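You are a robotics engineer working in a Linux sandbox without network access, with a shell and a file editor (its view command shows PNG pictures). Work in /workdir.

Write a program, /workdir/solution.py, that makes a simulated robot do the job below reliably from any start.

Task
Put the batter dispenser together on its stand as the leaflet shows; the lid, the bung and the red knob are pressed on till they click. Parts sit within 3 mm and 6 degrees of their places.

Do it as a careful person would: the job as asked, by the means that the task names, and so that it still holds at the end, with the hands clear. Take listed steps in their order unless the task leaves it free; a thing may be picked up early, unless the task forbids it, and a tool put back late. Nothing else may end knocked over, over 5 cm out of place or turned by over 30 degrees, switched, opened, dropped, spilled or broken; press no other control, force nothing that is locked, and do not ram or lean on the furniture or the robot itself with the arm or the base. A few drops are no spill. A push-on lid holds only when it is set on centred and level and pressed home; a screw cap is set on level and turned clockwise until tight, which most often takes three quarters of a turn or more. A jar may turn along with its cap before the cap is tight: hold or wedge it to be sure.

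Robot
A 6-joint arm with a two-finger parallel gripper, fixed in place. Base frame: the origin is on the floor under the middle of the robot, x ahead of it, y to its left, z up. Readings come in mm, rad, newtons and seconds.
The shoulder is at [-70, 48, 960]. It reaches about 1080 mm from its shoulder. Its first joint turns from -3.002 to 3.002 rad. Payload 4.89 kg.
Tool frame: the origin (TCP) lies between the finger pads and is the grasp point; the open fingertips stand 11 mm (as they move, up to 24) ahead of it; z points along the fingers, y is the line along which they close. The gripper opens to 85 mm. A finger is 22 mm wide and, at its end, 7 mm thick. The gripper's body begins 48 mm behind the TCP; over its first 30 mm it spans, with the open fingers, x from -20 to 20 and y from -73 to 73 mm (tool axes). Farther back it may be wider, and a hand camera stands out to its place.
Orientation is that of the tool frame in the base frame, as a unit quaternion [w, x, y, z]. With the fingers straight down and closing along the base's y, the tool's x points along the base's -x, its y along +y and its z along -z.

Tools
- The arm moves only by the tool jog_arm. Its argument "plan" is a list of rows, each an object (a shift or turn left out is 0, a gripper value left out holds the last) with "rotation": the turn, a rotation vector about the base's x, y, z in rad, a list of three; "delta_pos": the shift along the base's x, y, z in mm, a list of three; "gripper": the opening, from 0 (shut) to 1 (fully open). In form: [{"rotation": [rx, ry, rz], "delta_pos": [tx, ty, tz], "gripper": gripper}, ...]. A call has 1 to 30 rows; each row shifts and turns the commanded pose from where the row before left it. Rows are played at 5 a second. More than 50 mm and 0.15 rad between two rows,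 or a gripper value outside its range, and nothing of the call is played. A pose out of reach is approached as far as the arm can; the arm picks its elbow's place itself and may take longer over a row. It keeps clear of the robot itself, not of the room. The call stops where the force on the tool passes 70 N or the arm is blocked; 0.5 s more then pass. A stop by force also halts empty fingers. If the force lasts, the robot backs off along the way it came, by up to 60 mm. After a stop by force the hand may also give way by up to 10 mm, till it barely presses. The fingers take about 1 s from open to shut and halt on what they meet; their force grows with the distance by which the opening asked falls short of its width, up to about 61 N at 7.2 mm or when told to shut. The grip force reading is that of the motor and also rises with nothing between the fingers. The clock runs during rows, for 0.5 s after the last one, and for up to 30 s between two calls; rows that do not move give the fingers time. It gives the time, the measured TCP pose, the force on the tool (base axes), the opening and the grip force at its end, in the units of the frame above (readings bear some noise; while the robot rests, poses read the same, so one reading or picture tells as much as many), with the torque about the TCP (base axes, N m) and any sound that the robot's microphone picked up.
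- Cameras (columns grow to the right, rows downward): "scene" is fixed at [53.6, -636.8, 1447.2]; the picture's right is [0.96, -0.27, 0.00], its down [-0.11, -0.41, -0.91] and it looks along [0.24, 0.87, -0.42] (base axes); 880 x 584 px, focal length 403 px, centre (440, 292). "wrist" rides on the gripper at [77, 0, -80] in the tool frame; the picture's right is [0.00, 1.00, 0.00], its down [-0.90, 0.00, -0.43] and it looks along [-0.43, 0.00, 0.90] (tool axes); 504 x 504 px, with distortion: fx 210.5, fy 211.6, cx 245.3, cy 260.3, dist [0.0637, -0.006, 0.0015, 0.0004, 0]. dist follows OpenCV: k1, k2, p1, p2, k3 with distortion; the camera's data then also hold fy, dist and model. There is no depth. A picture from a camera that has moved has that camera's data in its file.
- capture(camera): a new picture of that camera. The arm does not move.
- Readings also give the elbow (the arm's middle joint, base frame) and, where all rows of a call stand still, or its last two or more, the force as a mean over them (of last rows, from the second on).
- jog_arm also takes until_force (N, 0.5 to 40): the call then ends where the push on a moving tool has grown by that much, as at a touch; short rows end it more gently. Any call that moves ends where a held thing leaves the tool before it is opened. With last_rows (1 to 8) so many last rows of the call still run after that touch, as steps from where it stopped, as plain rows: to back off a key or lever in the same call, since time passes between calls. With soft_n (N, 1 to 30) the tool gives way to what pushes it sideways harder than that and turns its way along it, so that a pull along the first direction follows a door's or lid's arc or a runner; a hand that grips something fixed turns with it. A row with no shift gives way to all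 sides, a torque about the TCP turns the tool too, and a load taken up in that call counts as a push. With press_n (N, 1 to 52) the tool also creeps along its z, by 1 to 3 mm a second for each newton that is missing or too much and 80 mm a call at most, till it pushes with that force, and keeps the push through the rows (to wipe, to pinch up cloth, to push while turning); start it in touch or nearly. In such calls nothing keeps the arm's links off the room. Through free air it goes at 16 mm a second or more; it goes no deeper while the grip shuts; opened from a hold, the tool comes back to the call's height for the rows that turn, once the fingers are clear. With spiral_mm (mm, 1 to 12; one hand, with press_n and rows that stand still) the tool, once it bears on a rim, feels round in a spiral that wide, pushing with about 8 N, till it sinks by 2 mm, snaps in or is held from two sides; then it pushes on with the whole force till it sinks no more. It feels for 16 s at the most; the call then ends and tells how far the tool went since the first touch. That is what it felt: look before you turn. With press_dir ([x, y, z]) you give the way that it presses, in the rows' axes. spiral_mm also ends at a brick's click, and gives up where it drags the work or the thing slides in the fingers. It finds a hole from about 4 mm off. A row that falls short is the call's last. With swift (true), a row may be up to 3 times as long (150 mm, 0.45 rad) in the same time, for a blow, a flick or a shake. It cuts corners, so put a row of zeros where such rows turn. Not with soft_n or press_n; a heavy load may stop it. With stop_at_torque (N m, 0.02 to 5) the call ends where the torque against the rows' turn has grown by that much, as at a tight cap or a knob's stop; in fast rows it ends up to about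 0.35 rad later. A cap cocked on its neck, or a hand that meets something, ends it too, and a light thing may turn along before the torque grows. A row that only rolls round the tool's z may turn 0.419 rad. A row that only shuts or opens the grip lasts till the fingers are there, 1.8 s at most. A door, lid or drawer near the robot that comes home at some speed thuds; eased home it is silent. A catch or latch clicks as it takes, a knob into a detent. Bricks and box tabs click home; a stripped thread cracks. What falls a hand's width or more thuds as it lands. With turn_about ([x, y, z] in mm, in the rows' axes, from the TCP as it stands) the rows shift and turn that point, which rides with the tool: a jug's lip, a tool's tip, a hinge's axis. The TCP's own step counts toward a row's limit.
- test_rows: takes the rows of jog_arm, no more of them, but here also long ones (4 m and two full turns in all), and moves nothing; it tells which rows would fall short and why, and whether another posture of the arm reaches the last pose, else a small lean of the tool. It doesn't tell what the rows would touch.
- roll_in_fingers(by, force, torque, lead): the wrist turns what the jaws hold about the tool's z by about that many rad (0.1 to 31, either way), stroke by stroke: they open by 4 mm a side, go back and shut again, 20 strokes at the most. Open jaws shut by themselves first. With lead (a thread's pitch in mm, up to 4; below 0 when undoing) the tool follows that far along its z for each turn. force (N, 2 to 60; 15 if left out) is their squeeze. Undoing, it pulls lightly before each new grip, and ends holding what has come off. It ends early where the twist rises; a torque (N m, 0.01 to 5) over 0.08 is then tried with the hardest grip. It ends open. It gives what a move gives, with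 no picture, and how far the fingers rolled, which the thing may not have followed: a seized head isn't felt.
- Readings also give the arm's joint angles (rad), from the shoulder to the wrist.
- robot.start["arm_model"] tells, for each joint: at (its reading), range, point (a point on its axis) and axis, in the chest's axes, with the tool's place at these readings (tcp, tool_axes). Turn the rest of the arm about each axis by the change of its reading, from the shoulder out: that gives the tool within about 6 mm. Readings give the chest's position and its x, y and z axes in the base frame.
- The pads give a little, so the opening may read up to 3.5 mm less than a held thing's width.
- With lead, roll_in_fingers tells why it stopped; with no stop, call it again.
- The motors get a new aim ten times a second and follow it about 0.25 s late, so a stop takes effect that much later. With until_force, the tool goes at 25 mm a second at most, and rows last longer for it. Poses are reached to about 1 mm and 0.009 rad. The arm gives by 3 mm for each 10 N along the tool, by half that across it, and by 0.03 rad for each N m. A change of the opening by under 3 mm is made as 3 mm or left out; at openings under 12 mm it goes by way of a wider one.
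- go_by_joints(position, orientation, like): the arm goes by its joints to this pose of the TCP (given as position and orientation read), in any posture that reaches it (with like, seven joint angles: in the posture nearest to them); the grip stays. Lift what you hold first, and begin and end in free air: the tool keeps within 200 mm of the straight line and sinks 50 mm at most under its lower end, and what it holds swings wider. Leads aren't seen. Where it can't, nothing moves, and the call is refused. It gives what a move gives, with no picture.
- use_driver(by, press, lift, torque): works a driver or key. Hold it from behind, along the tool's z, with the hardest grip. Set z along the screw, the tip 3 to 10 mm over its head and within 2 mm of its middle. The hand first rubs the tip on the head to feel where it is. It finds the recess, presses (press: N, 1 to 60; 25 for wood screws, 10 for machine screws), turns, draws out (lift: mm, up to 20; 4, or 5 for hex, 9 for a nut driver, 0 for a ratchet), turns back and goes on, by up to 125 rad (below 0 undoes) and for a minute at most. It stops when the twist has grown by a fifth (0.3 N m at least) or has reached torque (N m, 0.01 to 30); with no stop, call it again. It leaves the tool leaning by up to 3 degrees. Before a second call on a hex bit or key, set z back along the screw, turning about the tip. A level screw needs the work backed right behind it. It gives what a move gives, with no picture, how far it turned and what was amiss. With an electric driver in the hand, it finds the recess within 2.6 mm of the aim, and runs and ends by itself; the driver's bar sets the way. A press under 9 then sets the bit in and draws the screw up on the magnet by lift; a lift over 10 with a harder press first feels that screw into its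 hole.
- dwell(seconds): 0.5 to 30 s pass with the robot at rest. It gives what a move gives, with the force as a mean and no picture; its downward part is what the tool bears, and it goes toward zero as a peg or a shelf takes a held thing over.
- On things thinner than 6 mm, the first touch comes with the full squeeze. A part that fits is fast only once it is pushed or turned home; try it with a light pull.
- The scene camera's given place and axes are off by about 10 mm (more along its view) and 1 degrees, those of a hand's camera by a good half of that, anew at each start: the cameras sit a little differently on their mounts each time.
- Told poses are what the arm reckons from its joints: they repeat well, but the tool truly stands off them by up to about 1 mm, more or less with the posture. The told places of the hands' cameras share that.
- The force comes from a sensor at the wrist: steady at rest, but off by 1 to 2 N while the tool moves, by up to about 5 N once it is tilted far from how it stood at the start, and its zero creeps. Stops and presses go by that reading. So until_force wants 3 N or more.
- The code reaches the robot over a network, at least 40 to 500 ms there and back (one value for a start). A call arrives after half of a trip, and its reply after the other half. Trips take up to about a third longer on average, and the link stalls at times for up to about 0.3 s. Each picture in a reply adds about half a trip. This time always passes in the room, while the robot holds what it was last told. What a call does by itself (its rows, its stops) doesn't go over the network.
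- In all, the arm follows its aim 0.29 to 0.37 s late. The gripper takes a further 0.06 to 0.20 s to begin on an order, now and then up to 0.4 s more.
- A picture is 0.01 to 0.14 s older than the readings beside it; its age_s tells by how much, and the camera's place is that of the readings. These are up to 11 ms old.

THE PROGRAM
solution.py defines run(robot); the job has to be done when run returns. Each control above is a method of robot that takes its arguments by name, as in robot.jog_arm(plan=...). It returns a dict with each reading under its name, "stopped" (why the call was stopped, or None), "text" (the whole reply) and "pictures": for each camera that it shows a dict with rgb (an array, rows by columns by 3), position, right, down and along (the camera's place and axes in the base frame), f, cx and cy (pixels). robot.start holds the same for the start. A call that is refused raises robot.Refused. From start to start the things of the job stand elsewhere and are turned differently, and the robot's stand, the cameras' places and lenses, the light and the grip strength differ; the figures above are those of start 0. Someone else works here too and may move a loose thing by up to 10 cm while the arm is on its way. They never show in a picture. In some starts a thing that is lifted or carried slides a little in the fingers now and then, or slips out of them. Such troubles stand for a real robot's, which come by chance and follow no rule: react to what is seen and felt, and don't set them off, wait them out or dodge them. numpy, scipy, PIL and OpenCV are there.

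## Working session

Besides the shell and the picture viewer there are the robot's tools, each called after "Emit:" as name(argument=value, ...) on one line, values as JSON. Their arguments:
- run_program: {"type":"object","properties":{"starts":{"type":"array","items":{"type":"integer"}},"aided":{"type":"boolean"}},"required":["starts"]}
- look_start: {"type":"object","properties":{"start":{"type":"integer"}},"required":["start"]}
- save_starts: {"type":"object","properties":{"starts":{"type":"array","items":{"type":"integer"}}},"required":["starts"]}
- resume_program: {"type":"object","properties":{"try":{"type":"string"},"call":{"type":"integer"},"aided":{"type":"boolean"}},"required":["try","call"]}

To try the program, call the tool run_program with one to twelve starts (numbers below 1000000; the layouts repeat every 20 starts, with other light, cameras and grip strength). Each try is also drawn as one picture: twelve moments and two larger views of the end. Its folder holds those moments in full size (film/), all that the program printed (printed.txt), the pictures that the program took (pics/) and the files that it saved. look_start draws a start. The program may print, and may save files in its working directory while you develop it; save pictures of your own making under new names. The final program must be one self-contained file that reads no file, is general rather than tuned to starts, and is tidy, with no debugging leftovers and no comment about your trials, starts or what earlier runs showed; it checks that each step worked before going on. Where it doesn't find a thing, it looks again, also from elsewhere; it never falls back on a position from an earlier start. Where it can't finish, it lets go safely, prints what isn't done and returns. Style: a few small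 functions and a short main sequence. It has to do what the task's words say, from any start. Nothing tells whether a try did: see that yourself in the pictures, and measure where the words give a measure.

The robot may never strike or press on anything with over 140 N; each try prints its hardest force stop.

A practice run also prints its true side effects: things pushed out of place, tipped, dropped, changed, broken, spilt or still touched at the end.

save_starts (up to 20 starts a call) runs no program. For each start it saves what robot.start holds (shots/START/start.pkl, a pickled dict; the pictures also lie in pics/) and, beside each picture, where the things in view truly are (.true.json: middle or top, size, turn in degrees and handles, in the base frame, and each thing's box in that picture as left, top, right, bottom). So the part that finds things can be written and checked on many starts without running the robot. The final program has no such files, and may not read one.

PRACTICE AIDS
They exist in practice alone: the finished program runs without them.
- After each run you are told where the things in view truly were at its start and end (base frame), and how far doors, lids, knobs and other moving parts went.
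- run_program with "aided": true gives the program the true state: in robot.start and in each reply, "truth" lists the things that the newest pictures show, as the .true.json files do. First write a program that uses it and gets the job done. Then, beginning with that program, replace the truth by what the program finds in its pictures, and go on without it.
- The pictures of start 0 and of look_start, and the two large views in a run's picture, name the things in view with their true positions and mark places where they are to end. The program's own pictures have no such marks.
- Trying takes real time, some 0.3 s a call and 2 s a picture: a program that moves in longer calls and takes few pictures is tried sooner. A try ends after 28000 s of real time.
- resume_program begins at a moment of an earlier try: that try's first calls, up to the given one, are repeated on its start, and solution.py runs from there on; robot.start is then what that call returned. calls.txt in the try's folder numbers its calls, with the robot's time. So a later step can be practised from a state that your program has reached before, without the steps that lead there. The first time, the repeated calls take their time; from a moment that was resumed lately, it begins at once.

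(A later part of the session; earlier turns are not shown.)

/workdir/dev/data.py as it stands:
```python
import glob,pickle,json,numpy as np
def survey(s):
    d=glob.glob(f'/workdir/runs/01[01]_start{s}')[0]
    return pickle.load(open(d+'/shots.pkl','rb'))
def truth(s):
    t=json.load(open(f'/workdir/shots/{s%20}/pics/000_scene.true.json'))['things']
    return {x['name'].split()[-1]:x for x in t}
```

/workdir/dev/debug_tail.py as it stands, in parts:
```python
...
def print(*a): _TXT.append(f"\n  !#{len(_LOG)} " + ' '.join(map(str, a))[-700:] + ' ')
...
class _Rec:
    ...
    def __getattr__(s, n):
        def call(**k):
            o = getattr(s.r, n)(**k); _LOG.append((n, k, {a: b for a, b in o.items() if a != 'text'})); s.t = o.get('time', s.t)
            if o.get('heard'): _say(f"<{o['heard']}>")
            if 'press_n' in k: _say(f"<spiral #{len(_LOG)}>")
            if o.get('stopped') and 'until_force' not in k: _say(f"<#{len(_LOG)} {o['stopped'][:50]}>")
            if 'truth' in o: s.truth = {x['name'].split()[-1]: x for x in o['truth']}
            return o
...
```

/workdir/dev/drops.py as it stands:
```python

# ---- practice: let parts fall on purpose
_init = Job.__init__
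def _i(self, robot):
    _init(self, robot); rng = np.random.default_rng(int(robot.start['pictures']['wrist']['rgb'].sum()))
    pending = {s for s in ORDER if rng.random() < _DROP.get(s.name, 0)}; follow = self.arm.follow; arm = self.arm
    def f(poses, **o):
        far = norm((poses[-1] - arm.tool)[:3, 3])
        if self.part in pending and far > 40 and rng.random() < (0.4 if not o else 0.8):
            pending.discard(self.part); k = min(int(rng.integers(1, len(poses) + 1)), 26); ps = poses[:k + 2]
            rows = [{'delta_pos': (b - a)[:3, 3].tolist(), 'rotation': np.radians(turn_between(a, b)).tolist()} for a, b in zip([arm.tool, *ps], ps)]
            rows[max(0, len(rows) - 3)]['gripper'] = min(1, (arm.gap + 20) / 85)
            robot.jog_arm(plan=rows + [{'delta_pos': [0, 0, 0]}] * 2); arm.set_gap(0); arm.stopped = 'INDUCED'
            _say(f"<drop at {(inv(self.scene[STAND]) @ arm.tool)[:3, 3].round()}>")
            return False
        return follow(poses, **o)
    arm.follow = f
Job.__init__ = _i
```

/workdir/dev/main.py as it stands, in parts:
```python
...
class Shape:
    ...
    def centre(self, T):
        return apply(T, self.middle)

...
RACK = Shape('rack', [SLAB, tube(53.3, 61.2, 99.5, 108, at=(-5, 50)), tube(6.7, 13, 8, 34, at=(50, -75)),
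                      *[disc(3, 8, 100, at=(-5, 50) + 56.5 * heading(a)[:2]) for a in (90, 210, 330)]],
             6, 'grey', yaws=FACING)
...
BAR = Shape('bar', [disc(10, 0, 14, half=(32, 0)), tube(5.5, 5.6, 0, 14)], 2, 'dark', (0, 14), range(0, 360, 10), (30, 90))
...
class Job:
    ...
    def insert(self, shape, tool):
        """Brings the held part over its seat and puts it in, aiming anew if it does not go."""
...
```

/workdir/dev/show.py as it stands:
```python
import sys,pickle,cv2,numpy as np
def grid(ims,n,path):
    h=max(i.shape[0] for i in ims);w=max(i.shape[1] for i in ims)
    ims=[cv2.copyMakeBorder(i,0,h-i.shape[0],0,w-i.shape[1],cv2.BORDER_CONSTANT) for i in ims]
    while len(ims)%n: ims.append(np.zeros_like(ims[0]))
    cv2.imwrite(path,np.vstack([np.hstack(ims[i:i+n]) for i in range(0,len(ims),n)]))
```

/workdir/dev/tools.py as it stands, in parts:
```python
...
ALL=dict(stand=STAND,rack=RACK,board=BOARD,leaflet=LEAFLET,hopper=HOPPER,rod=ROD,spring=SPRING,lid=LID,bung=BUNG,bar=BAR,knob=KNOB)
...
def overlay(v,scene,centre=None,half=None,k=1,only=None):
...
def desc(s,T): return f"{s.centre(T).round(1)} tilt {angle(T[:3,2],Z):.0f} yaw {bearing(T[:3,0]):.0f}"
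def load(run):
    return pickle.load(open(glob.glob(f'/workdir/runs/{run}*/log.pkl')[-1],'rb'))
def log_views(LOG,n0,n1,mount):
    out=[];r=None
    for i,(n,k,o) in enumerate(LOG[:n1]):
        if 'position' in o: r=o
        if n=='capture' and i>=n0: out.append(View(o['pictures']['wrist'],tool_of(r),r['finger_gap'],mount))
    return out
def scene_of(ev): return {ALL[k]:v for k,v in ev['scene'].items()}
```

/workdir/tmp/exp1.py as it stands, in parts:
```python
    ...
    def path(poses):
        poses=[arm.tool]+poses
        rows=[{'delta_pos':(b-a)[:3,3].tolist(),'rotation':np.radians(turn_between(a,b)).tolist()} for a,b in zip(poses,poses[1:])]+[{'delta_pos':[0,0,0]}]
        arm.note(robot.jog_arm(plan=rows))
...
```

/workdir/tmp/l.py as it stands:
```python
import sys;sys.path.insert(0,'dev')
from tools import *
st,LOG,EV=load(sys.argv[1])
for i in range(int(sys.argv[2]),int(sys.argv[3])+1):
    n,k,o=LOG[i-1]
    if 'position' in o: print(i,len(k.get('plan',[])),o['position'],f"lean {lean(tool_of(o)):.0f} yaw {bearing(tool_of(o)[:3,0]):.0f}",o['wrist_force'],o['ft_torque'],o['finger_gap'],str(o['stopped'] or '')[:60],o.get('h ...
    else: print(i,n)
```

Emit:
run_program(starts=[68,69,70], aided=true)

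```text
start 68: the program ran to its end; ended at 1015 s after 418 calls; force stops 0; side effects: none; picture: runs/021_start68/film.png
truly, at the start (base frame, mm): dispenser stand middle [475.0, 577.0, 815.0], turned -52.0 degrees; batter hopper middle [322.0, 753.0, 814.0], turned -45.0 degrees; valve rod middle [272.0, 626.0, 834.0], turned -45.0 degrees; valve spring middle [579.0, 345.0, 764.0], turned -92.0 degrees; lifting bar middle [347.0, 618.0, 746.0], turned -135.0 degrees; hopper lid middle [725.0, 384.0, 759.0], turned -167.0 degrees; filler bung middle [611.0, 274.0, 755.0], turned 143.0 degrees; red rod knob middle [549.0, 299.0, 756.0], turned -172.0 degrees; grey prep board middle [624.0, 407.0, 749.0], turned -50.0 degrees
truly, at the end (base frame, mm): dispenser stand middle [475.0, 577.0, 815.0], turned -52.0 degrees; batter hopper middle [466.0, 571.0, 866.0], turned 106.0 degrees; valve rod middle [466.0, 571.0, 893.0], turned -164.0 degrees; lifting bar middle [358.0, 625.0, 748.0], turned -83.0 degrees; hopper lid middle [466.0, 571.0, 941.0], turned -52.0 degrees; filler bung middle [487.0, 544.0, 943.0], turned 103.0 degrees; red rod knob middle [549.0, 299.0, 756.0], turned -172.0 degrees; grey prep board middle [291.0, 715.0, 789.0], turned -45.0 degrees
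!#418 Not in place: bar, knob

start 69: the program ran to its end; ended at 1207 s after 478 calls; force stops 0; side effects: none; picture: runs/021_start69/film.png
truly, at the start (base frame, mm): dispenser stand middle [525.0, 527.0, 815.0], turned -46.0 degrees; batter hopper middle [392.0, 684.0, 814.0], turned -43.0 degrees; valve rod middle [347.0, 555.0, 834.0], turned -43.0 degrees; valve spring middle [705.0, 271.0, 764.0], turned 13.0 degrees; lifting bar middle [226.0, 612.0, 750.0], turned -1.0 degrees; hopper lid middle [657.0, 429.0, 759.0], turned -39.0 degrees; filler bung middle [645.0, 184.0, 755.0], turned 80.0 degrees; red rod knob middle [773.0, 230.0, 749.0], turned 177.0 degrees; grey prep board middle [670.0, 326.0, 749.0], turned -38.0 degrees
truly, at the end (base frame, mm): dispenser stand middle [525.0, 527.0, 815.0], turned -46.0 degrees; batter hopper middle [517.0, 519.0, 866.0], turned 71.0 degrees; lifting bar middle [517.0, 520.0, 964.0], turned -46.0 degrees; hopper lid middle [517.0, 519.0, 941.0], turned -46.0 degrees; filler bung middle [540.0, 495.0, 943.0], turned -119.0 degrees; red rod knob middle [517.0, 520.0, 985.0], turned -25.0 degrees; leaflet middle [721.0, 715.0, 868.0], turned -52.0 degrees; grey prep board middle [362.0, 644.0, 789.0], turned -43.0 degrees; grey prep board middle [670.0, 326.0, 749.0], turned -38.0 degrees
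!#478 The dispenser is put together.

start 70: the program ran to its end; ended at 1263 s after 463 calls; force stops 1, the hardest at 70 N; side effects: dispenser lifter is still touched; picture: runs/021_start70/film.png
truly, at the start (base frame, mm): dispenser stand middle [429.0, 625.0, 815.0], turned -41.0 degrees; batter hopper middle [151.0, 748.0, 808.0], turned 168.0 degrees; valve rod middle [261.0, 679.0, 834.0], turned -43.0 degrees; valve spring middle [625.0, 561.0, 764.0], turned -60.0 degrees; lifting bar middle [264.0, 897.0, 750.0], turned -139.0 degrees; hopper lid middle [669.0, 373.0, 758.0], turned 104.0 degrees; filler bung middle [515.0, 380.0, 755.0], turned 171.0 degrees; red rod knob middle [513.0, 578.0, 749.0], turned 92.0 degrees; grey prep board middle [275.0, 768.0, 789.0], turned -43.0 degrees
truly, at the end (base frame, mm): dispenser stand middle [429.0, 625.0, 815.0], turned -41.0 degrees; batter hopper middle [422.0, 617.0, 866.0], turned 5.0 degrees; valve rod middle [422.0, 616.0, 893.0], turned -152.0 degrees; lifting bar middle [282.0, 919.0, 793.0], turned -92.0 degrees; hopper lid middle [422.0, 617.0, 941.0], turned -41.0 degrees; filler bung middle [447.0, 594.0, 944.0], turned -89.0 degrees; red rod knob middle [513.0, 578.0, 749.0], turned 92.0 degrees; grey prep board middle [275.0, 768.0, 789.0], turned -43.0 degrees; pump collar middle [68.0, 1078.0, 744.0], turned -45.0 degrees; yellow pump head middle [141.0, 1146.0, 747.0], turned -33.0 degrees; red name card middle [221.0, 1200.0, 763.0], turned -45.0 degrees; pump collar middle [21.0, 1132.0, 744.0], turned -45.0 degrees; green pump head middle [88.0, 1198.0, 747.0], turned -40.0 degrees; yellow name card middle [165.0, 1257.0, 763.0], turned -45.0 degrees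; card rail middle [165.0, 1257.0, 743.0], turned -45.0 degrees; leaflet middle [644.0, 783.0, 868.0], turned -41.0 degrees
!#463 Not in place: bar, knob
```

```bash
cd /workdir; for r in runs/021*; do echo "== $r"; sed -n '4,$p' $r/dbg.txt; done
```

```text
== runs/021_start68
spring#88: loc(t0/0 e0.6 m81) P(0 L0 w16+14) h65(slid 2.7 e3.5) h64(slid 1.5 e2.2) <drop at [ -2. -10. 287.]> low(NO 80.3) 
  !#113 the spring slipped out insp(ok t1/1 e1.1 m56 [ 0.2 -0.7 -0. ]) 
lid#123: loc(t0/0 e1.3 m69) P(0 L0 w27+14) h59 <drop at [ -0. -11. 294.]> 
  !#144 the arm stopped on its way (INDUCED) review loc(t0/0 e0.8 m74) P(0 L0 w27+14) h58(slid 0.5 e1.5) h58 <snap> low(0.3) insp(ok t0/0 e0.5 m74 [-0.1 -0.3  0.1] y-0) 
bung#195: loc(t2/0 e0.7 m74) P(2 L1 w16+14) h67 <drop at [322. -80. 181.]> 
  !#214 the arm stopped on its way (INDUCED) review loc(t111/111 e0.7 m76) P(111 L30 w27+14) h72 D(54 L27) h65(slid 0.8 e1.6) loc(t53/53 e1.3 m69) P(53 L24 w16+14) h61 D(1 L29) h54 loc(t2/0 e0.7 m72) P(2 L1 w16+14) h56 h64 <snap> low(-0.4) insp(ok t1/0 e0.8 m70 [0.  0.2 0. ]) 
bar#313: loc(t32/31 e0.6 m61) P(32 L0 w10+14) 
  !#337 the fingers missed the bar review 
  !#353 no clear way review 
  !#368 no clear way review 
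  !#387 no clear way review 
  !#402 no clear way review 
  !#417 no clear way 
  !#418 the bar could not be put in 
  !#418 Not in place: bar, knob t=1014.5 cpu=115 
== runs/021_start69
spring#89: loc(t0/0 e1.0 m67) P(0 L0 w16+14) h52(slid 2.4 e2.4) h56(slid 2.3 e2.6) low(-0.0) insp(ok t1/0 e0.7 m60 [ 0.7 -1.9 -0. ]) 
lid#125: loc(t0/0 e1.1 m63) P(0 L0 w27+14) h56 <thud> <drop at [162.  27. 281.]> 
  !#149 the arm stopped on its way (INDUCED) review loc(t0/0 e0.6 m64) P(0 L0 w27+14) h55 h57 <snap> low(-0.1) insp(ok t0/0 e0.9 m65 [-0.1  0.2  0.3] y-0) 
bung#206: loc(t1/0 e0.5 m67) P(1 L1 w16+14) h51 <drop at [ 34. -12. 254.]> 
  !#228 the arm stopped on its way (INDUCED) review loc(t8/8 e0.4 m62) P(8 L6 w16+14) h56 h62 <snap> low(-1.4) insp(ok t1/0 e0.5 m62 [0.1 0.3 0.4]) 
bar#279: loc(t0/0 e0.7 m72) P(0 L0 w20+14) h54 <drop at [-268. -156.  208.]> 
  !#301 the arm stopped on its way (INDUCED) review loc(t0/0 e0.8 m70) P(0 L0 w20+14) h61 h48 low(-0.2) insp(ok t0/0 e0.5 m67 [-0.9  0.4  0.2] y0) 
knob#349: loc(t53/0 e276.5 m52) P(53 L24 w28+14) <drop at [379. -30.  66.]> 
  !#366 the knob slipped out review loc(t179/0 e264.1 m59) P(179 L41 w28+14) 
  !#393 the knob is not where it was review loc(t97/0 e288.1 m64) P(97 L30 w28+14) h69(slid 0.6 e290.1) D(15 L52) h76(slid 0.4 e347.0) loc(t1/0 e343.2 m66) P(1 L1 w28+14) h78(slid 1.0 e346.9) h79 <snap> low(-0.1) insp(ok t1/0 e0.7 m82 [-0.5  0.7  0.3]) 
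  !#478 The dispenser is put together. t=1206.7 cpu=138 
== runs/021_start70
spring#86: loc(t0/0 e0.7 m78) P(0 L0 w16+14) <drop at [188.  80.  99.]> 
  !#104 the spring slipped out review loc(t0/0 e0.8 m78) P(0 L0 w16+14) h64(slid 2.8 e2.8) h61(slid 2.8 e2.3) low(0.1) insp(ok t2/1 e1.0 m54 [-0.6 -1.2 -0.6]) 
lid#157: loc(t8/8 e1.3 m71) P(8 L2 w27+14) <drop at [347. -33.  88.]> 
  !#179 the lid slipped out review loc(t8/8 e1.1 m71) P(8 L2 w27+14) h63(slid 0.3 e1.7) h61 <snap> low(0.6) insp(ok t0/0 e0.8 m74 [0.1 0.2 0.3] y-0) 
bung#233: loc(t1/0 e0.5 m64) P(1 L1 w16+14) <drop at [ 224. -130.   71.]> 
  !#251 the bung slipped out review loc(t2/0 e0.4 m64) P(2 L1 w16+14) h52 h35(slid 1.0 e3.3) <snap> low(-2.0) insp(ok t2/4 e0.4 m69 [-0.5 -0.2  1. ]) 
bar#299: loc(t1/0 e1.3 m84) P(1 L12 w24+14) 
  !#323 the fingers missed the bar review loc(t0/0 e1.2 m82) P(0 L12 w24+14) 
  !#359 the fingers missed the bar review loc(t0/0 e1.3 m81) P(0 L12 w22+14) 
  !#398 the fingers missed the bar review loc(t0/0 e1.0 m77) P(0 L12 w22+14) 
  !#429 the fingers missed the bar review loc(t1/0 e0.8 m78) P(1 L8 w26+14) h16 D(1 L8) 
  !#463 no clear way D(1 L8) 
  !#463 no clear way D(1 L8) 
  !#463 no clear way 
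  !#463 Not in place: bar, knob t=1262.9 cpu=153 
```

```bash
cd /workdir && sed -i "s/s.truth = {x\['name'\].split()\[-1\]: x for x in o\['truth'\]}/s.truth = {x['name'].split()[-1]: x for x in o['truth'] if 'crank' not in x['name']}/" dev/debug_tail.py && cat > tmp/k.py <<'E'
import sys;sys.path.insert(0,'dev')
from tools import *
FULL=dict(knob='red rod knob',bung='filler bung',bar='lifting bar',lid='hopper lid',spring='valve spring',rod='valve rod',hopper='batter hopper')
def tr(LOG,n,name): return [x for i in range(n) for x in LOG[i][2].get('truth',[]) if x['name']==FULL[name]][-1]
if __name__=='__main__':
    st,LOG,EV=load(sys.argv[1]);ims=[];sh=ALL[sys.argv[2]];h=int(sys.argv[3])
    evs=[e for e in EV if e['name']=='locate' and e['shape']==sh.name and sh.name in e['scene']]
    for k in map(int,sys.argv[4:]):
        e=evs[k];T=e['scene'][sh.name];t=tr(LOG,e['n1'],sh.name);print(e['n1'],desc(sh,T),'true',t['centre'],t['tilt'],t['yaw'])
        V=log_views(LOG,e['n0'],e['n1'],e['mount'])[-4:]
        ims+=[cv2.resize(overlay(v,{sh:T},sh.centre(T),h,130/h),(260,260)) for v in V]+[np.zeros((260,260,3),'u1')]*(4-len(V))
    grid(ims,4,'tmp/o.png')
E
python tmp/k.py 021_start69 knob 36 0 1 2
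```

```text
357 [771.7 230.6 749.9] tilt 53 yaw 145 true [773.0, 230.0, 749.0] 138 177.0
389 [782.5 224.3 748.8] tilt 179 yaw -180 true [783.0, 224.0, 749.0] 180 -162.0
416 [739.9 161.3 749.4] tilt 97 yaw 56 true [740.0, 160.0, 749.0] 99 158.0
```

View /workdir/tmp/o.png

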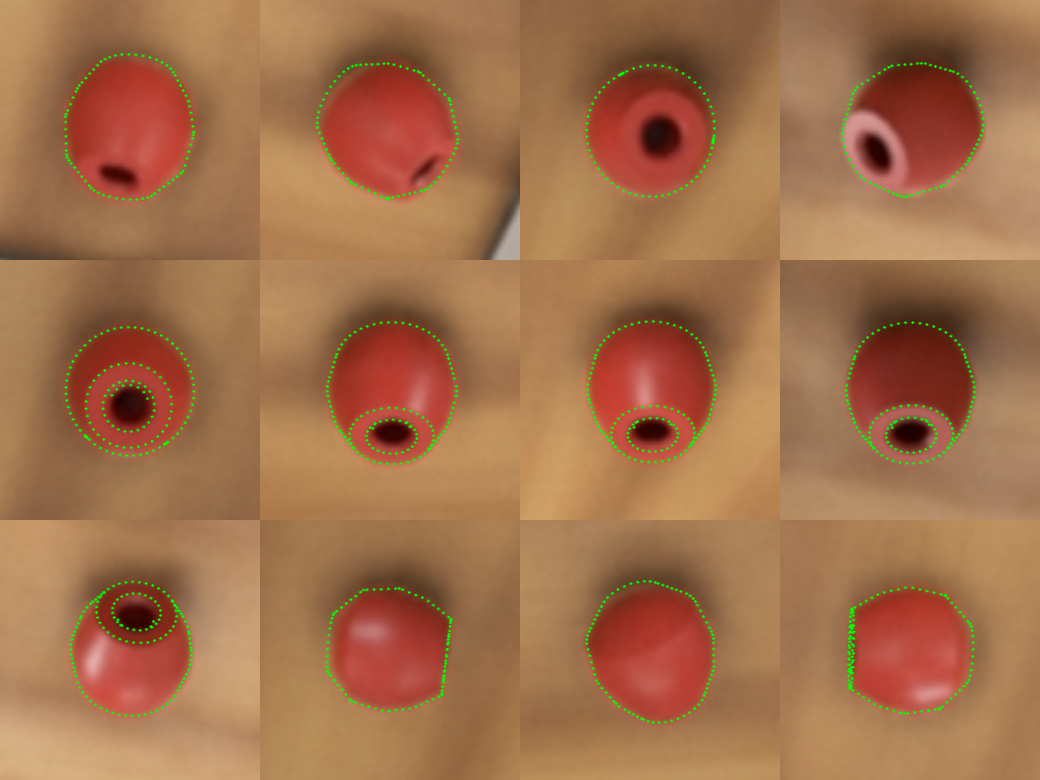

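```bash
cd /workdir && python tmp/l.py 021_start68 333 353 | grep -v capture | head -9; python tmp/l.py 021_start70 318 323| grep -v capture; python tmp/l.py 021_start70 456 463| grep -v capture; cat > tmp/q.py <<'E'
import sys;sys.path.insert(0,'tmp')
from k import *
ims=[]
for run,k in (('021_start68',0),('021_start70',0),('021_start70',4)):
    st,LOG,EV=load(run);e=[e for e in EV if e['name']=='pick' and e['shape']=='bar'][k]
    sc=scene_of([x for x in EV if x['name']=='locate' and x['shape']=='bar' and x['n1']<=e['n0']][-1])
    for v in log_views(LOG,e['n0'],e['n1'],e['mount']): ims.append(overlay(v,sc,only=[BAR,RACK]))
grid(ims,2,'tmp/o.png')
E
python tmp/q.py
```

```text
334 13 [325.5, 602.1, 775.7] lean 0 yaw -135 [1.0, -0.5, 0.7] [0.05, 0.12, -0.01] 24.8  
335 2 [326.2, 602.5, 779.6] lean 0 yaw -135 [0.8, 0.3, 8.9] [-0.06, 0.17, -0.01] 0.0  
336 2 [326.2, 602.5, 779.5] lean 0 yaw -135 [0.9, -0.5, 0.9] [0.03, 0.12, -0.02] 24.8  
337 6 [325.3, 601.0, 816.6] lean 0 yaw -135 [1.0, -0.3, 0.1] [0.0, 0.12, -0.02] 24.8  
338 9 [219.4, 640.1, 1059.6] lean 0 yaw -104 [1.2, 0.2, 0.3] [-0.04, 0.15, -0.02] 24.8  
339 2 [219.6, 640.0, 1059.5] lean 0 yaw -104 [1.5, -0.1, 0.5] [0.0, 0.19, -0.02] 85.3  
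341 12 [358.4, 611.7, 1060.0] lean 0 yaw -46 [0.2, -0.9, 0.1] [0.07, 0.01, -0.02] 85.3  
343 17 [419.2, 429.5, 1050.9] lean 28 yaw -130 [2.2, 0.9, 1.7] [-0.24, 0.33, 0.06] 85.3  
345 5 [471.2, 489.7, 1059.2] lean 0 yaw -130 [0.8, -0.6, 0.5] [0.06, 0.09, 0.0] 85.3  
318 2 [238.9, 873.9, 822.4] lean 12 yaw 131 [0.5, -0.1, 0.7] [0.02, 0.06, 0.03] 37.4  
320 13 [239.1, 874.3, 778.5] lean 12 yaw 131 [0.3, -0.4, 0.4] [0.08, 0.05, 0.04] 37.4  
321 2 [238.9, 874.3, 780.0] lean 12 yaw 131 [0.0, -0.9, 3.5] [0.13, -0.03, 0.03] 0.0  
322 2 [238.9, 874.4, 778.2] lean 12 yaw 131 [0.2, -0.7, 0.7] [0.11, 0.02, 0.04] 37.8  
323 6 [239.0, 872.9, 822.3] lean 12 yaw 131 [0.6, -0.4, -0.1] [0.1, 0.05, 0.02] 37.8  
456 3 [282.9, 914.0, 824.0] lean 8 yaw 91 [0.2, -1.3, 0.3] [0.21, 0.0, 0.02] 85.0  
457 2 [283.0, 914.0, 824.0] lean 8 yaw 91 [0.3, -1.4, 0.0] [0.24, 0.02, 0.03] 39.8  
458 2 [282.3, 915.0, 823.7] lean 8 yaw 91 [0.3, -1.3, 0.4] [0.21, 0.02, 0.02] 39.8  
460 13 [282.4, 913.3, 779.4] lean 8 yaw 91 [0.2, -1.0, 0.3] [0.17, 0.01, 0.02] 39.8  
461 2 [282.6, 913.4, 780.0] lean 8 yaw 91 [0.5, -0.8, 2.0] [0.16, 0.03, 0.01] 19.9  
462 6 [282.2, 914.3, 823.2] lean 8 yaw 91 [0.1, -1.3, -0.8] [0.22, 0.01, -0.01] 19.9  
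```

View /workdir/tmp/o.png

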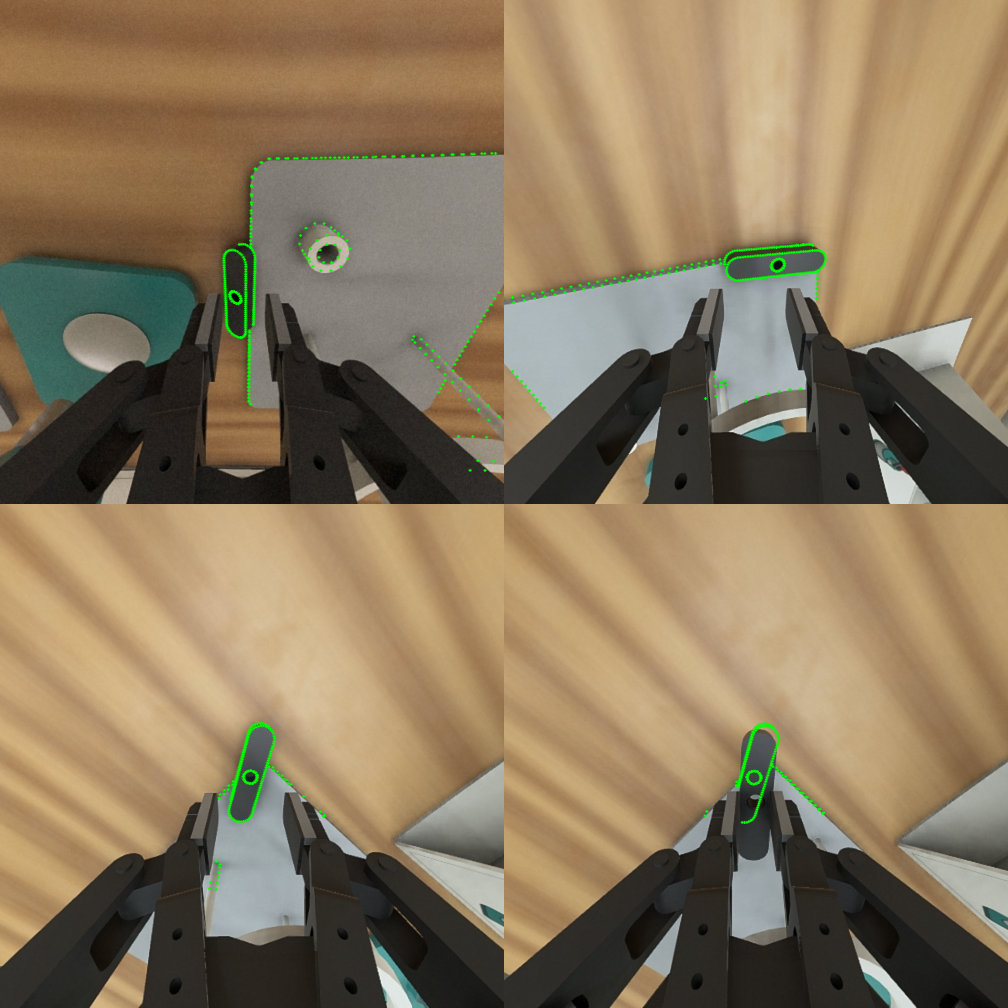

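```bash
cd /workdir && cat dev/build.sh && wc -l dev/src/*.py && cat dev/src/1_shapes.py
```

```text
#!/bin/bash
cd /workdir; cat dev/src/*.py > dev/main.py
if [ "$1" = clean ]; then cp dev/main.py solution.py; else cat dev/main.py dev/debug_tail.py > solution.py; fi
if [ "$1" = drop ]; then echo "_DROP = dict($2)" >> solution.py; cat dev/drops.py >> solution.py; fi
python -c "import solution" && wc -l solution.py
  239 dev/src/1_shapes.py
  195 dev/src/2_vision.py
   71 dev/src/3_search.py
  293 dev/src/4_arm.py
  368 dev/src/5_job.py
 1166 total
"""Puts the batter dispenser together on its stand. Units: mm, degrees, newtons.

Every thing has a shape model. The models are fitted to the edges in the hand camera's pictures,
and the same models tell which grasps, views and ways are clear. Poses are 4 x 4 matrices, and a
"scene" is a dict from shape to pose.
"""
from dataclasses import dataclass
from functools import lru_cache
from itertools import cycle, product

import cv2
import numpy as np
from numpy.linalg import inv, norm
from scipy.optimize import minimize
from scipy.spatial.transform import Rotation

X, Y, Z = np.eye(3)
BENCH = 735.0                   # height of the bench top
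BASE = np.array([60.0, 0, 0])   # a point on the arm's first axis


class Trouble(Exception):
    """A step did not work, and may be tried again."""


class Hopeless(Exception):
    """The job cannot be finished."""


# ---------------------------------------------------------------- poses

def unit(v):
    return v / (norm(v, axis=-1, keepdims=True) + 1e-12)


def pose(origin=(0, 0, 0), axes=np.eye(3)):
    T = np.eye(4)
    T[:3, 3], T[:3, :3] = origin, axes
    return T


def turn(vector):
    return pose(axes=Rotation.from_rotvec(vector, degrees=True).as_matrix())


def turn_between(A, B):
    return Rotation.from_matrix(B[:3, :3] @ A[:3, :3].T).as_rotvec(degrees=True)


def apply(T, points):
    return points @ T[:3, :3].T + T[:3, 3]


def heading(degrees):
    return turn(Z * degrees)[:3, 0]


def bearing(v):
    return np.degrees(np.arctan2(v[1], v[0]))


def tilt(T):
    """How far a part's axis is from upright."""
    return np.degrees(np.arccos(np.clip(T[2, 2], -1, 1)))


def lean(tool):
    """How far the fingers are from pointing straight down."""
    return 180 - tilt(tool)


# ---------------------------------------------------------------- shapes

class Piece:
    """A profile of (radius, height) corners, swept round a point or round a rectangle."""

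    def __init__(self, *profile, at=(0, 0), half=(0, 0)):
        self.profile, self.at, self.half = (np.array(v, float) for v in (profile, at, half))
        self.low, self.high = np.array([0, self.profile[:, 1].min() - 10]), self.profile.max(0) + 10
        inside = np.zeros(np.ceil((self.high - self.low)[::-1] * 4 + 1).astype(int), np.uint8)
        cv2.fillPoly(inside, [np.rint((self.profile - self.low) * 4).astype(np.int32)], 1)
        outer, inner = (cv2.distanceTransform(m, cv2.DIST_L2, 0) for m in (1 - inside, inside))
        self.table = (outer - inner + inside) / 4

    def distance(self, points):
        across = np.maximum(np.abs(points[..., :2] - self.at) - self.half, 0)
        r, z = np.hypot(across[..., 0], across[..., 1]), points[..., 2]
        rc, zc = np.minimum(r, self.high[0]), np.clip(z, self.low[1], self.high[1])
        near = self.table[((zc - self.low[1]) * 4 + 0.5).astype(int), (rc * 4 + 0.5).astype(int)]
        return near + np.hypot(r - rc, z - zc)

    def ring(self, r, z, step):
        """Points round the piece at one place of the profile, and their outward directions."""
        rows = []
        for k, corner in enumerate(self.half * [(1, 1), (-1, 1), (-1, -1), (1, -1)]):
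            out = heading(90 * k + 90)
            rows += [[*corner, 0, *heading(90 * (k + t))] for t in spaced(r * np.pi / 2, step)]
            if side := 2 * self.half[k % 2]:
                rows += [[*(np.r_[corner, 0] + np.cross(Z, out) * side * t), *out] for t in spaced(side, step)]
        core, out = np.hsplit(np.array(rows), 2)
        return core + out * r + [*self.at, z], out


def spaced(length, step):
    count = max(1, round(length / step))
    return (np.arange(count) + 0.5) / count


def disc(r, z0, z1, **place):
    return Piece((0, z0), (r, z0), (r, z1), (0, z1), **place)


def tube(inner, r, z0, z1, **place):
    return Piece((inner, z0), (r, z0), (r, z1), (inner, z1), **place)


def block(x0, x1, y0, y1, z0, z1):
    return disc(1, z0, z1, at=((x0 + x1) / 2, (y0 + y1) / 2), half=(abs(x1 - x0) / 2 - 1, abs(y1 - y0) / 2 - 1))


class Shape:
    """Pieces joined to one rigid thing, with points on its skin, its creases and its round walls."""

    def __init__(self, name, pieces, step, colour=None, tilts=(0,), yaws=(0,), rolls=()):
        self.name, self.pieces, self.colour = name, pieces, colour
        self.postures = [turn(Z * yaw) @ turn(lying) for lying in [*np.outer(tilts, Y), *np.outer(rolls, X)]
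                         for yaw in (yaws if lying.sum() % 180 or len(pieces) > 1 else (0,))]
        skin, creases, walls = [], [], [np.zeros((0, 5))]
        for piece in pieces:
            corners = piece.profile
            for before, a, b in zip(np.roll(corners, 1, 0), corners, np.roll(corners, -1, 0)):
                u, v = unit(a - before), unit(b - a)
                along = a + np.outer(spaced(norm(b - a), step), b - a)
                if a[0] or b[0]:
                    skin += [piece.ring(r, z, 2 * step)[0] for r, z in [a, *along[1::2]]]
                if a[0] and u[0] * v[1] > u[1] * v[0]:
                    points, out = piece.ring(*a, step)
                    creases.append(np.c_[points, np.cross(Z, out), out * u[1] - Z * u[0], out * v[1] - Z * v[0]])
                if v[1] > 0.2 and not piece.half.any():
                    walls.append([[*piece.at, r, z, v[0] / v[1]] for r, z in along])
        self.skin, self.creases, self.walls = np.vstack(skin), np.vstack(creases), np.vstack(walls)
        self.middle, self.half = (self.skin.max(0) + self.skin.min(0)) / 2, np.ptp(self.skin, axis=0) / 2

    def distance(self, points):
        return np.min([piece.distance(points) for piece in self.pieces], 0)

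    def edges(self, eye):
        """Points and directions of the edges that face an eye, all in the shape's own frame."""
        points, along, n1, n2 = np.hsplit(self.creases, 4)
        front1, front2 = (((eye - points) * n).sum(1) > 0 for n in (n1, n2))
        keep = (front1 != front2) | (front1 & ((n1 * n2).sum(1) < 0.65))
        points, along = [points[keep]], [along[keep]]
        x, y, r, z, slope = self.walls.T
        cosine = (r + slope * (eye[2] - z)) / (np.hypot(eye[0] - x, eye[1] - y) + 1e-9)
        for side in (1, -1):
            a = np.arctan2(eye[1] - y, eye[0] - x) + side * np.arccos(np.clip(cosine, -1, 1))
            points.append(np.c_[x + r * np.cos(a), y + r * np.sin(a), z][abs(cosine) < 0.98])
            along.append(np.c_[slope * np.cos(a), slope * np.sin(a), np.ones_like(a)][abs(cosine) < 0.98])
        return np.vstack(points), unit(np.vstack(along))

    def hides(self, points, eye, margin):
        """Which points the shape hides from an eye, all in the shape's own frame."""
        way, hidden = unit(eye - points), np.zeros(len(points), bool)
        ends = (self.middle - points + np.array([[[-1]], [[1]]]) * (self.half + 8)) / (way + 1e-9)
        t, end = np.maximum(ends.min(0).max(1), 1), np.minimum(ends.max(0).min(1), norm(eye - points, axis=1) - 10)
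        while (going := np.flatnonzero((t < end) & ~hidden)).size:
            ahead = t[going, None] + np.arange(16) * np.maximum(1, 0.05 * t[going, None])
            room = self.distance(points[going, None] + way[going, None] * ahead[..., None])
            hidden[going] = ((room < 0.025 * ahead + margin) & (ahead < end[going, None])).any(1)
            t[going] = ahead[:, -1] + np.maximum(room[:, -1], 1)
        return hidden

    def centre(self, T):
        return apply(T, self.middle)

    def resting(self, posture, spot):
        """The pose in a given posture, with the middle over a spot and the lowest point at its height."""
        lowest = apply(posture, self.skin)[:, 2].min()
        return pose(spot - [*self.centre(posture)[:2], lowest], posture[:3, :3])


def distance(points, scene, limit):
    """How far each point is from the things of a scene; exact up to the limit."""
    nearest = np.full(points.shape[:-1], float(limit))
    for shape, T in scene.items():
        local = (points - T[:3, 3]) @ T[:3, :3]
        near = (np.abs(local - shape.middle) < shape.half + limit).all(-1)
        if near.any():
            nearest[near] = np.minimum(nearest[near], shape.distance(local[near]))
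    return nearest


def without(scene, *shapes):
    return {shape: T for shape, T in scene.items() if shape not in shapes}


FINE, COARSE, FACING = range(0, 360, 8), range(0, 360, 20), range(-100, 10, 6)
SLAB = disc(14, 0, 8, half=(86, 116))
STAND = Shape('stand', [disc(24.5, 0, 15, half=(50.5, 63.5)), tube(53.5, 61, 150, 160, at=(0, -12)),
                        disc(36, 14, 15.5, at=(0, -12)), disc(8, 15, 148, at=(0, 66)),
                        block(-11.5, 11.5, 47, 77, 148, 160)], 5, 'teal', yaws=FINE)
RACK = Shape('rack', [SLAB, tube(53.3, 61.2, 99.5, 108, at=(-5, 50)), tube(6.7, 13, 8, 34, at=(50, -75)),
                      *[disc(3, 8, 100, at=(-5, 50) + 56.5 * heading(a)[:2]) for a in (90, 210, 330)]],
             6, 'grey', yaws=FACING)
BOARD = Shape('board', [SLAB, disc(3.6, 8, 28, at=(-55, -80))], 6, 'grey', yaws=FACING)
LEAFLET = Shape('leaflet', [block(-298, 0, -212, 212, 0, 2)], 10, 'grey', (120,), range(0, 100, 5))
HOPPER = Shape('hopper', [Piece((6, 0), (8, 0), (8, 23), (52, 84), (52, 94), (57, 94), (57, 97), (52, 97),
                                (52, 129.5), (50.4, 129.5), (50.4, 85), (6, 24))], 4, 'dark', (0, 62, 99, 180), COARSE)
ROD = Shape('rod', [Piece((0, 0), (4, 0), (4, 24), (13, 31), (13, 34), (4, 39), (4, 80), (9, 80), (9, 84),
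                          (4, 84), (4, 179), (2.5, 182), (0, 182))], 2.5, 'red', (0, 93), FINE)
SPRING = Shape('spring', [tube(6.5, 8, 0, 43)], 1.5, 'wire', (0, 90), range(0, 180, 10))
COIL = np.array([heading(137.5 * k) * 7 + Z * (1 + 41 * t) for k, t in enumerate(spaced(90, 1))])
LID = Shape('lid', [Piece((8, 7), (47, 7), (47, 0), (50, 0), (50, 7), (54.8, 7), (54.8, 10.5), (13.5, 10.5),
                          (13.5, 33), (4.3, 33), (4.3, 14)), tube(10, 13.4, 10, 13.4, at=(34, 0))],
            2.5, 'teal', (0, 151, 180), COARSE)
BUNG = Shape('bung', [Piece((0, 0), (8.4, 0), (9.7, 7), (13.5, 7), (13.5, 10), (8, 10), (8, 24), (0, 24))],
             1.5, 'white', (0, 54, 111, 180), COARSE)
BAR = Shape('bar', [disc(10, 0, 14, half=(32, 0)), tube(5.5, 5.6, 0, 14)], 2, 'dark', (0, 14), range(0, 360, 10), (30, 90))
KNOB = Shape('knob', [Piece((5.3, 0), (8.8, 0), (12.5, 6.3), (14.1, 12.6), (12.8, 20.7), (7, 26.8), (0, 26.8),
                            (0, 13), (4, 13), (4, 2))], 1.5, 'red', (0, 60, 78, 99, 118, 137, 180), COARSE)


@lru_cache(maxsize=None)
def hand(gap):
    """The gripper at an opening, in the tool's frame."""
    y, tip = gap / 2, fingertip(gap)
    pieces = [disc(37.5, -242, -95), block(-20, 20, -64 - y / 4.5, 64 + y / 4.5, -92, -58),
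              disc(20, -95, -48, half=(0, 10))]
    for s in (1, -1):
        pieces += [block(-11, 11, s * y, s * (y + 7), tip - 37.5, tip),
                   block(-7.5, 7.5, s * (y + 7), s * (y + 13), tip - 32, tip - 6),
                   block(-14, 14, s * (y + 7), s * (y + 21), tip - 42, tip - 32),
                   block(-20, 20, s * (y + 5), s * (y + 31), -58, tip - 42)]
    return Shape('hand', pieces, 2.5)


def fingertip(gap):
    """How far the fingertips stand ahead of the TCP."""
    return np.sqrt(57.15 ** 2 - (gap / 2 - 5.2) ** 2) - 32.85
```

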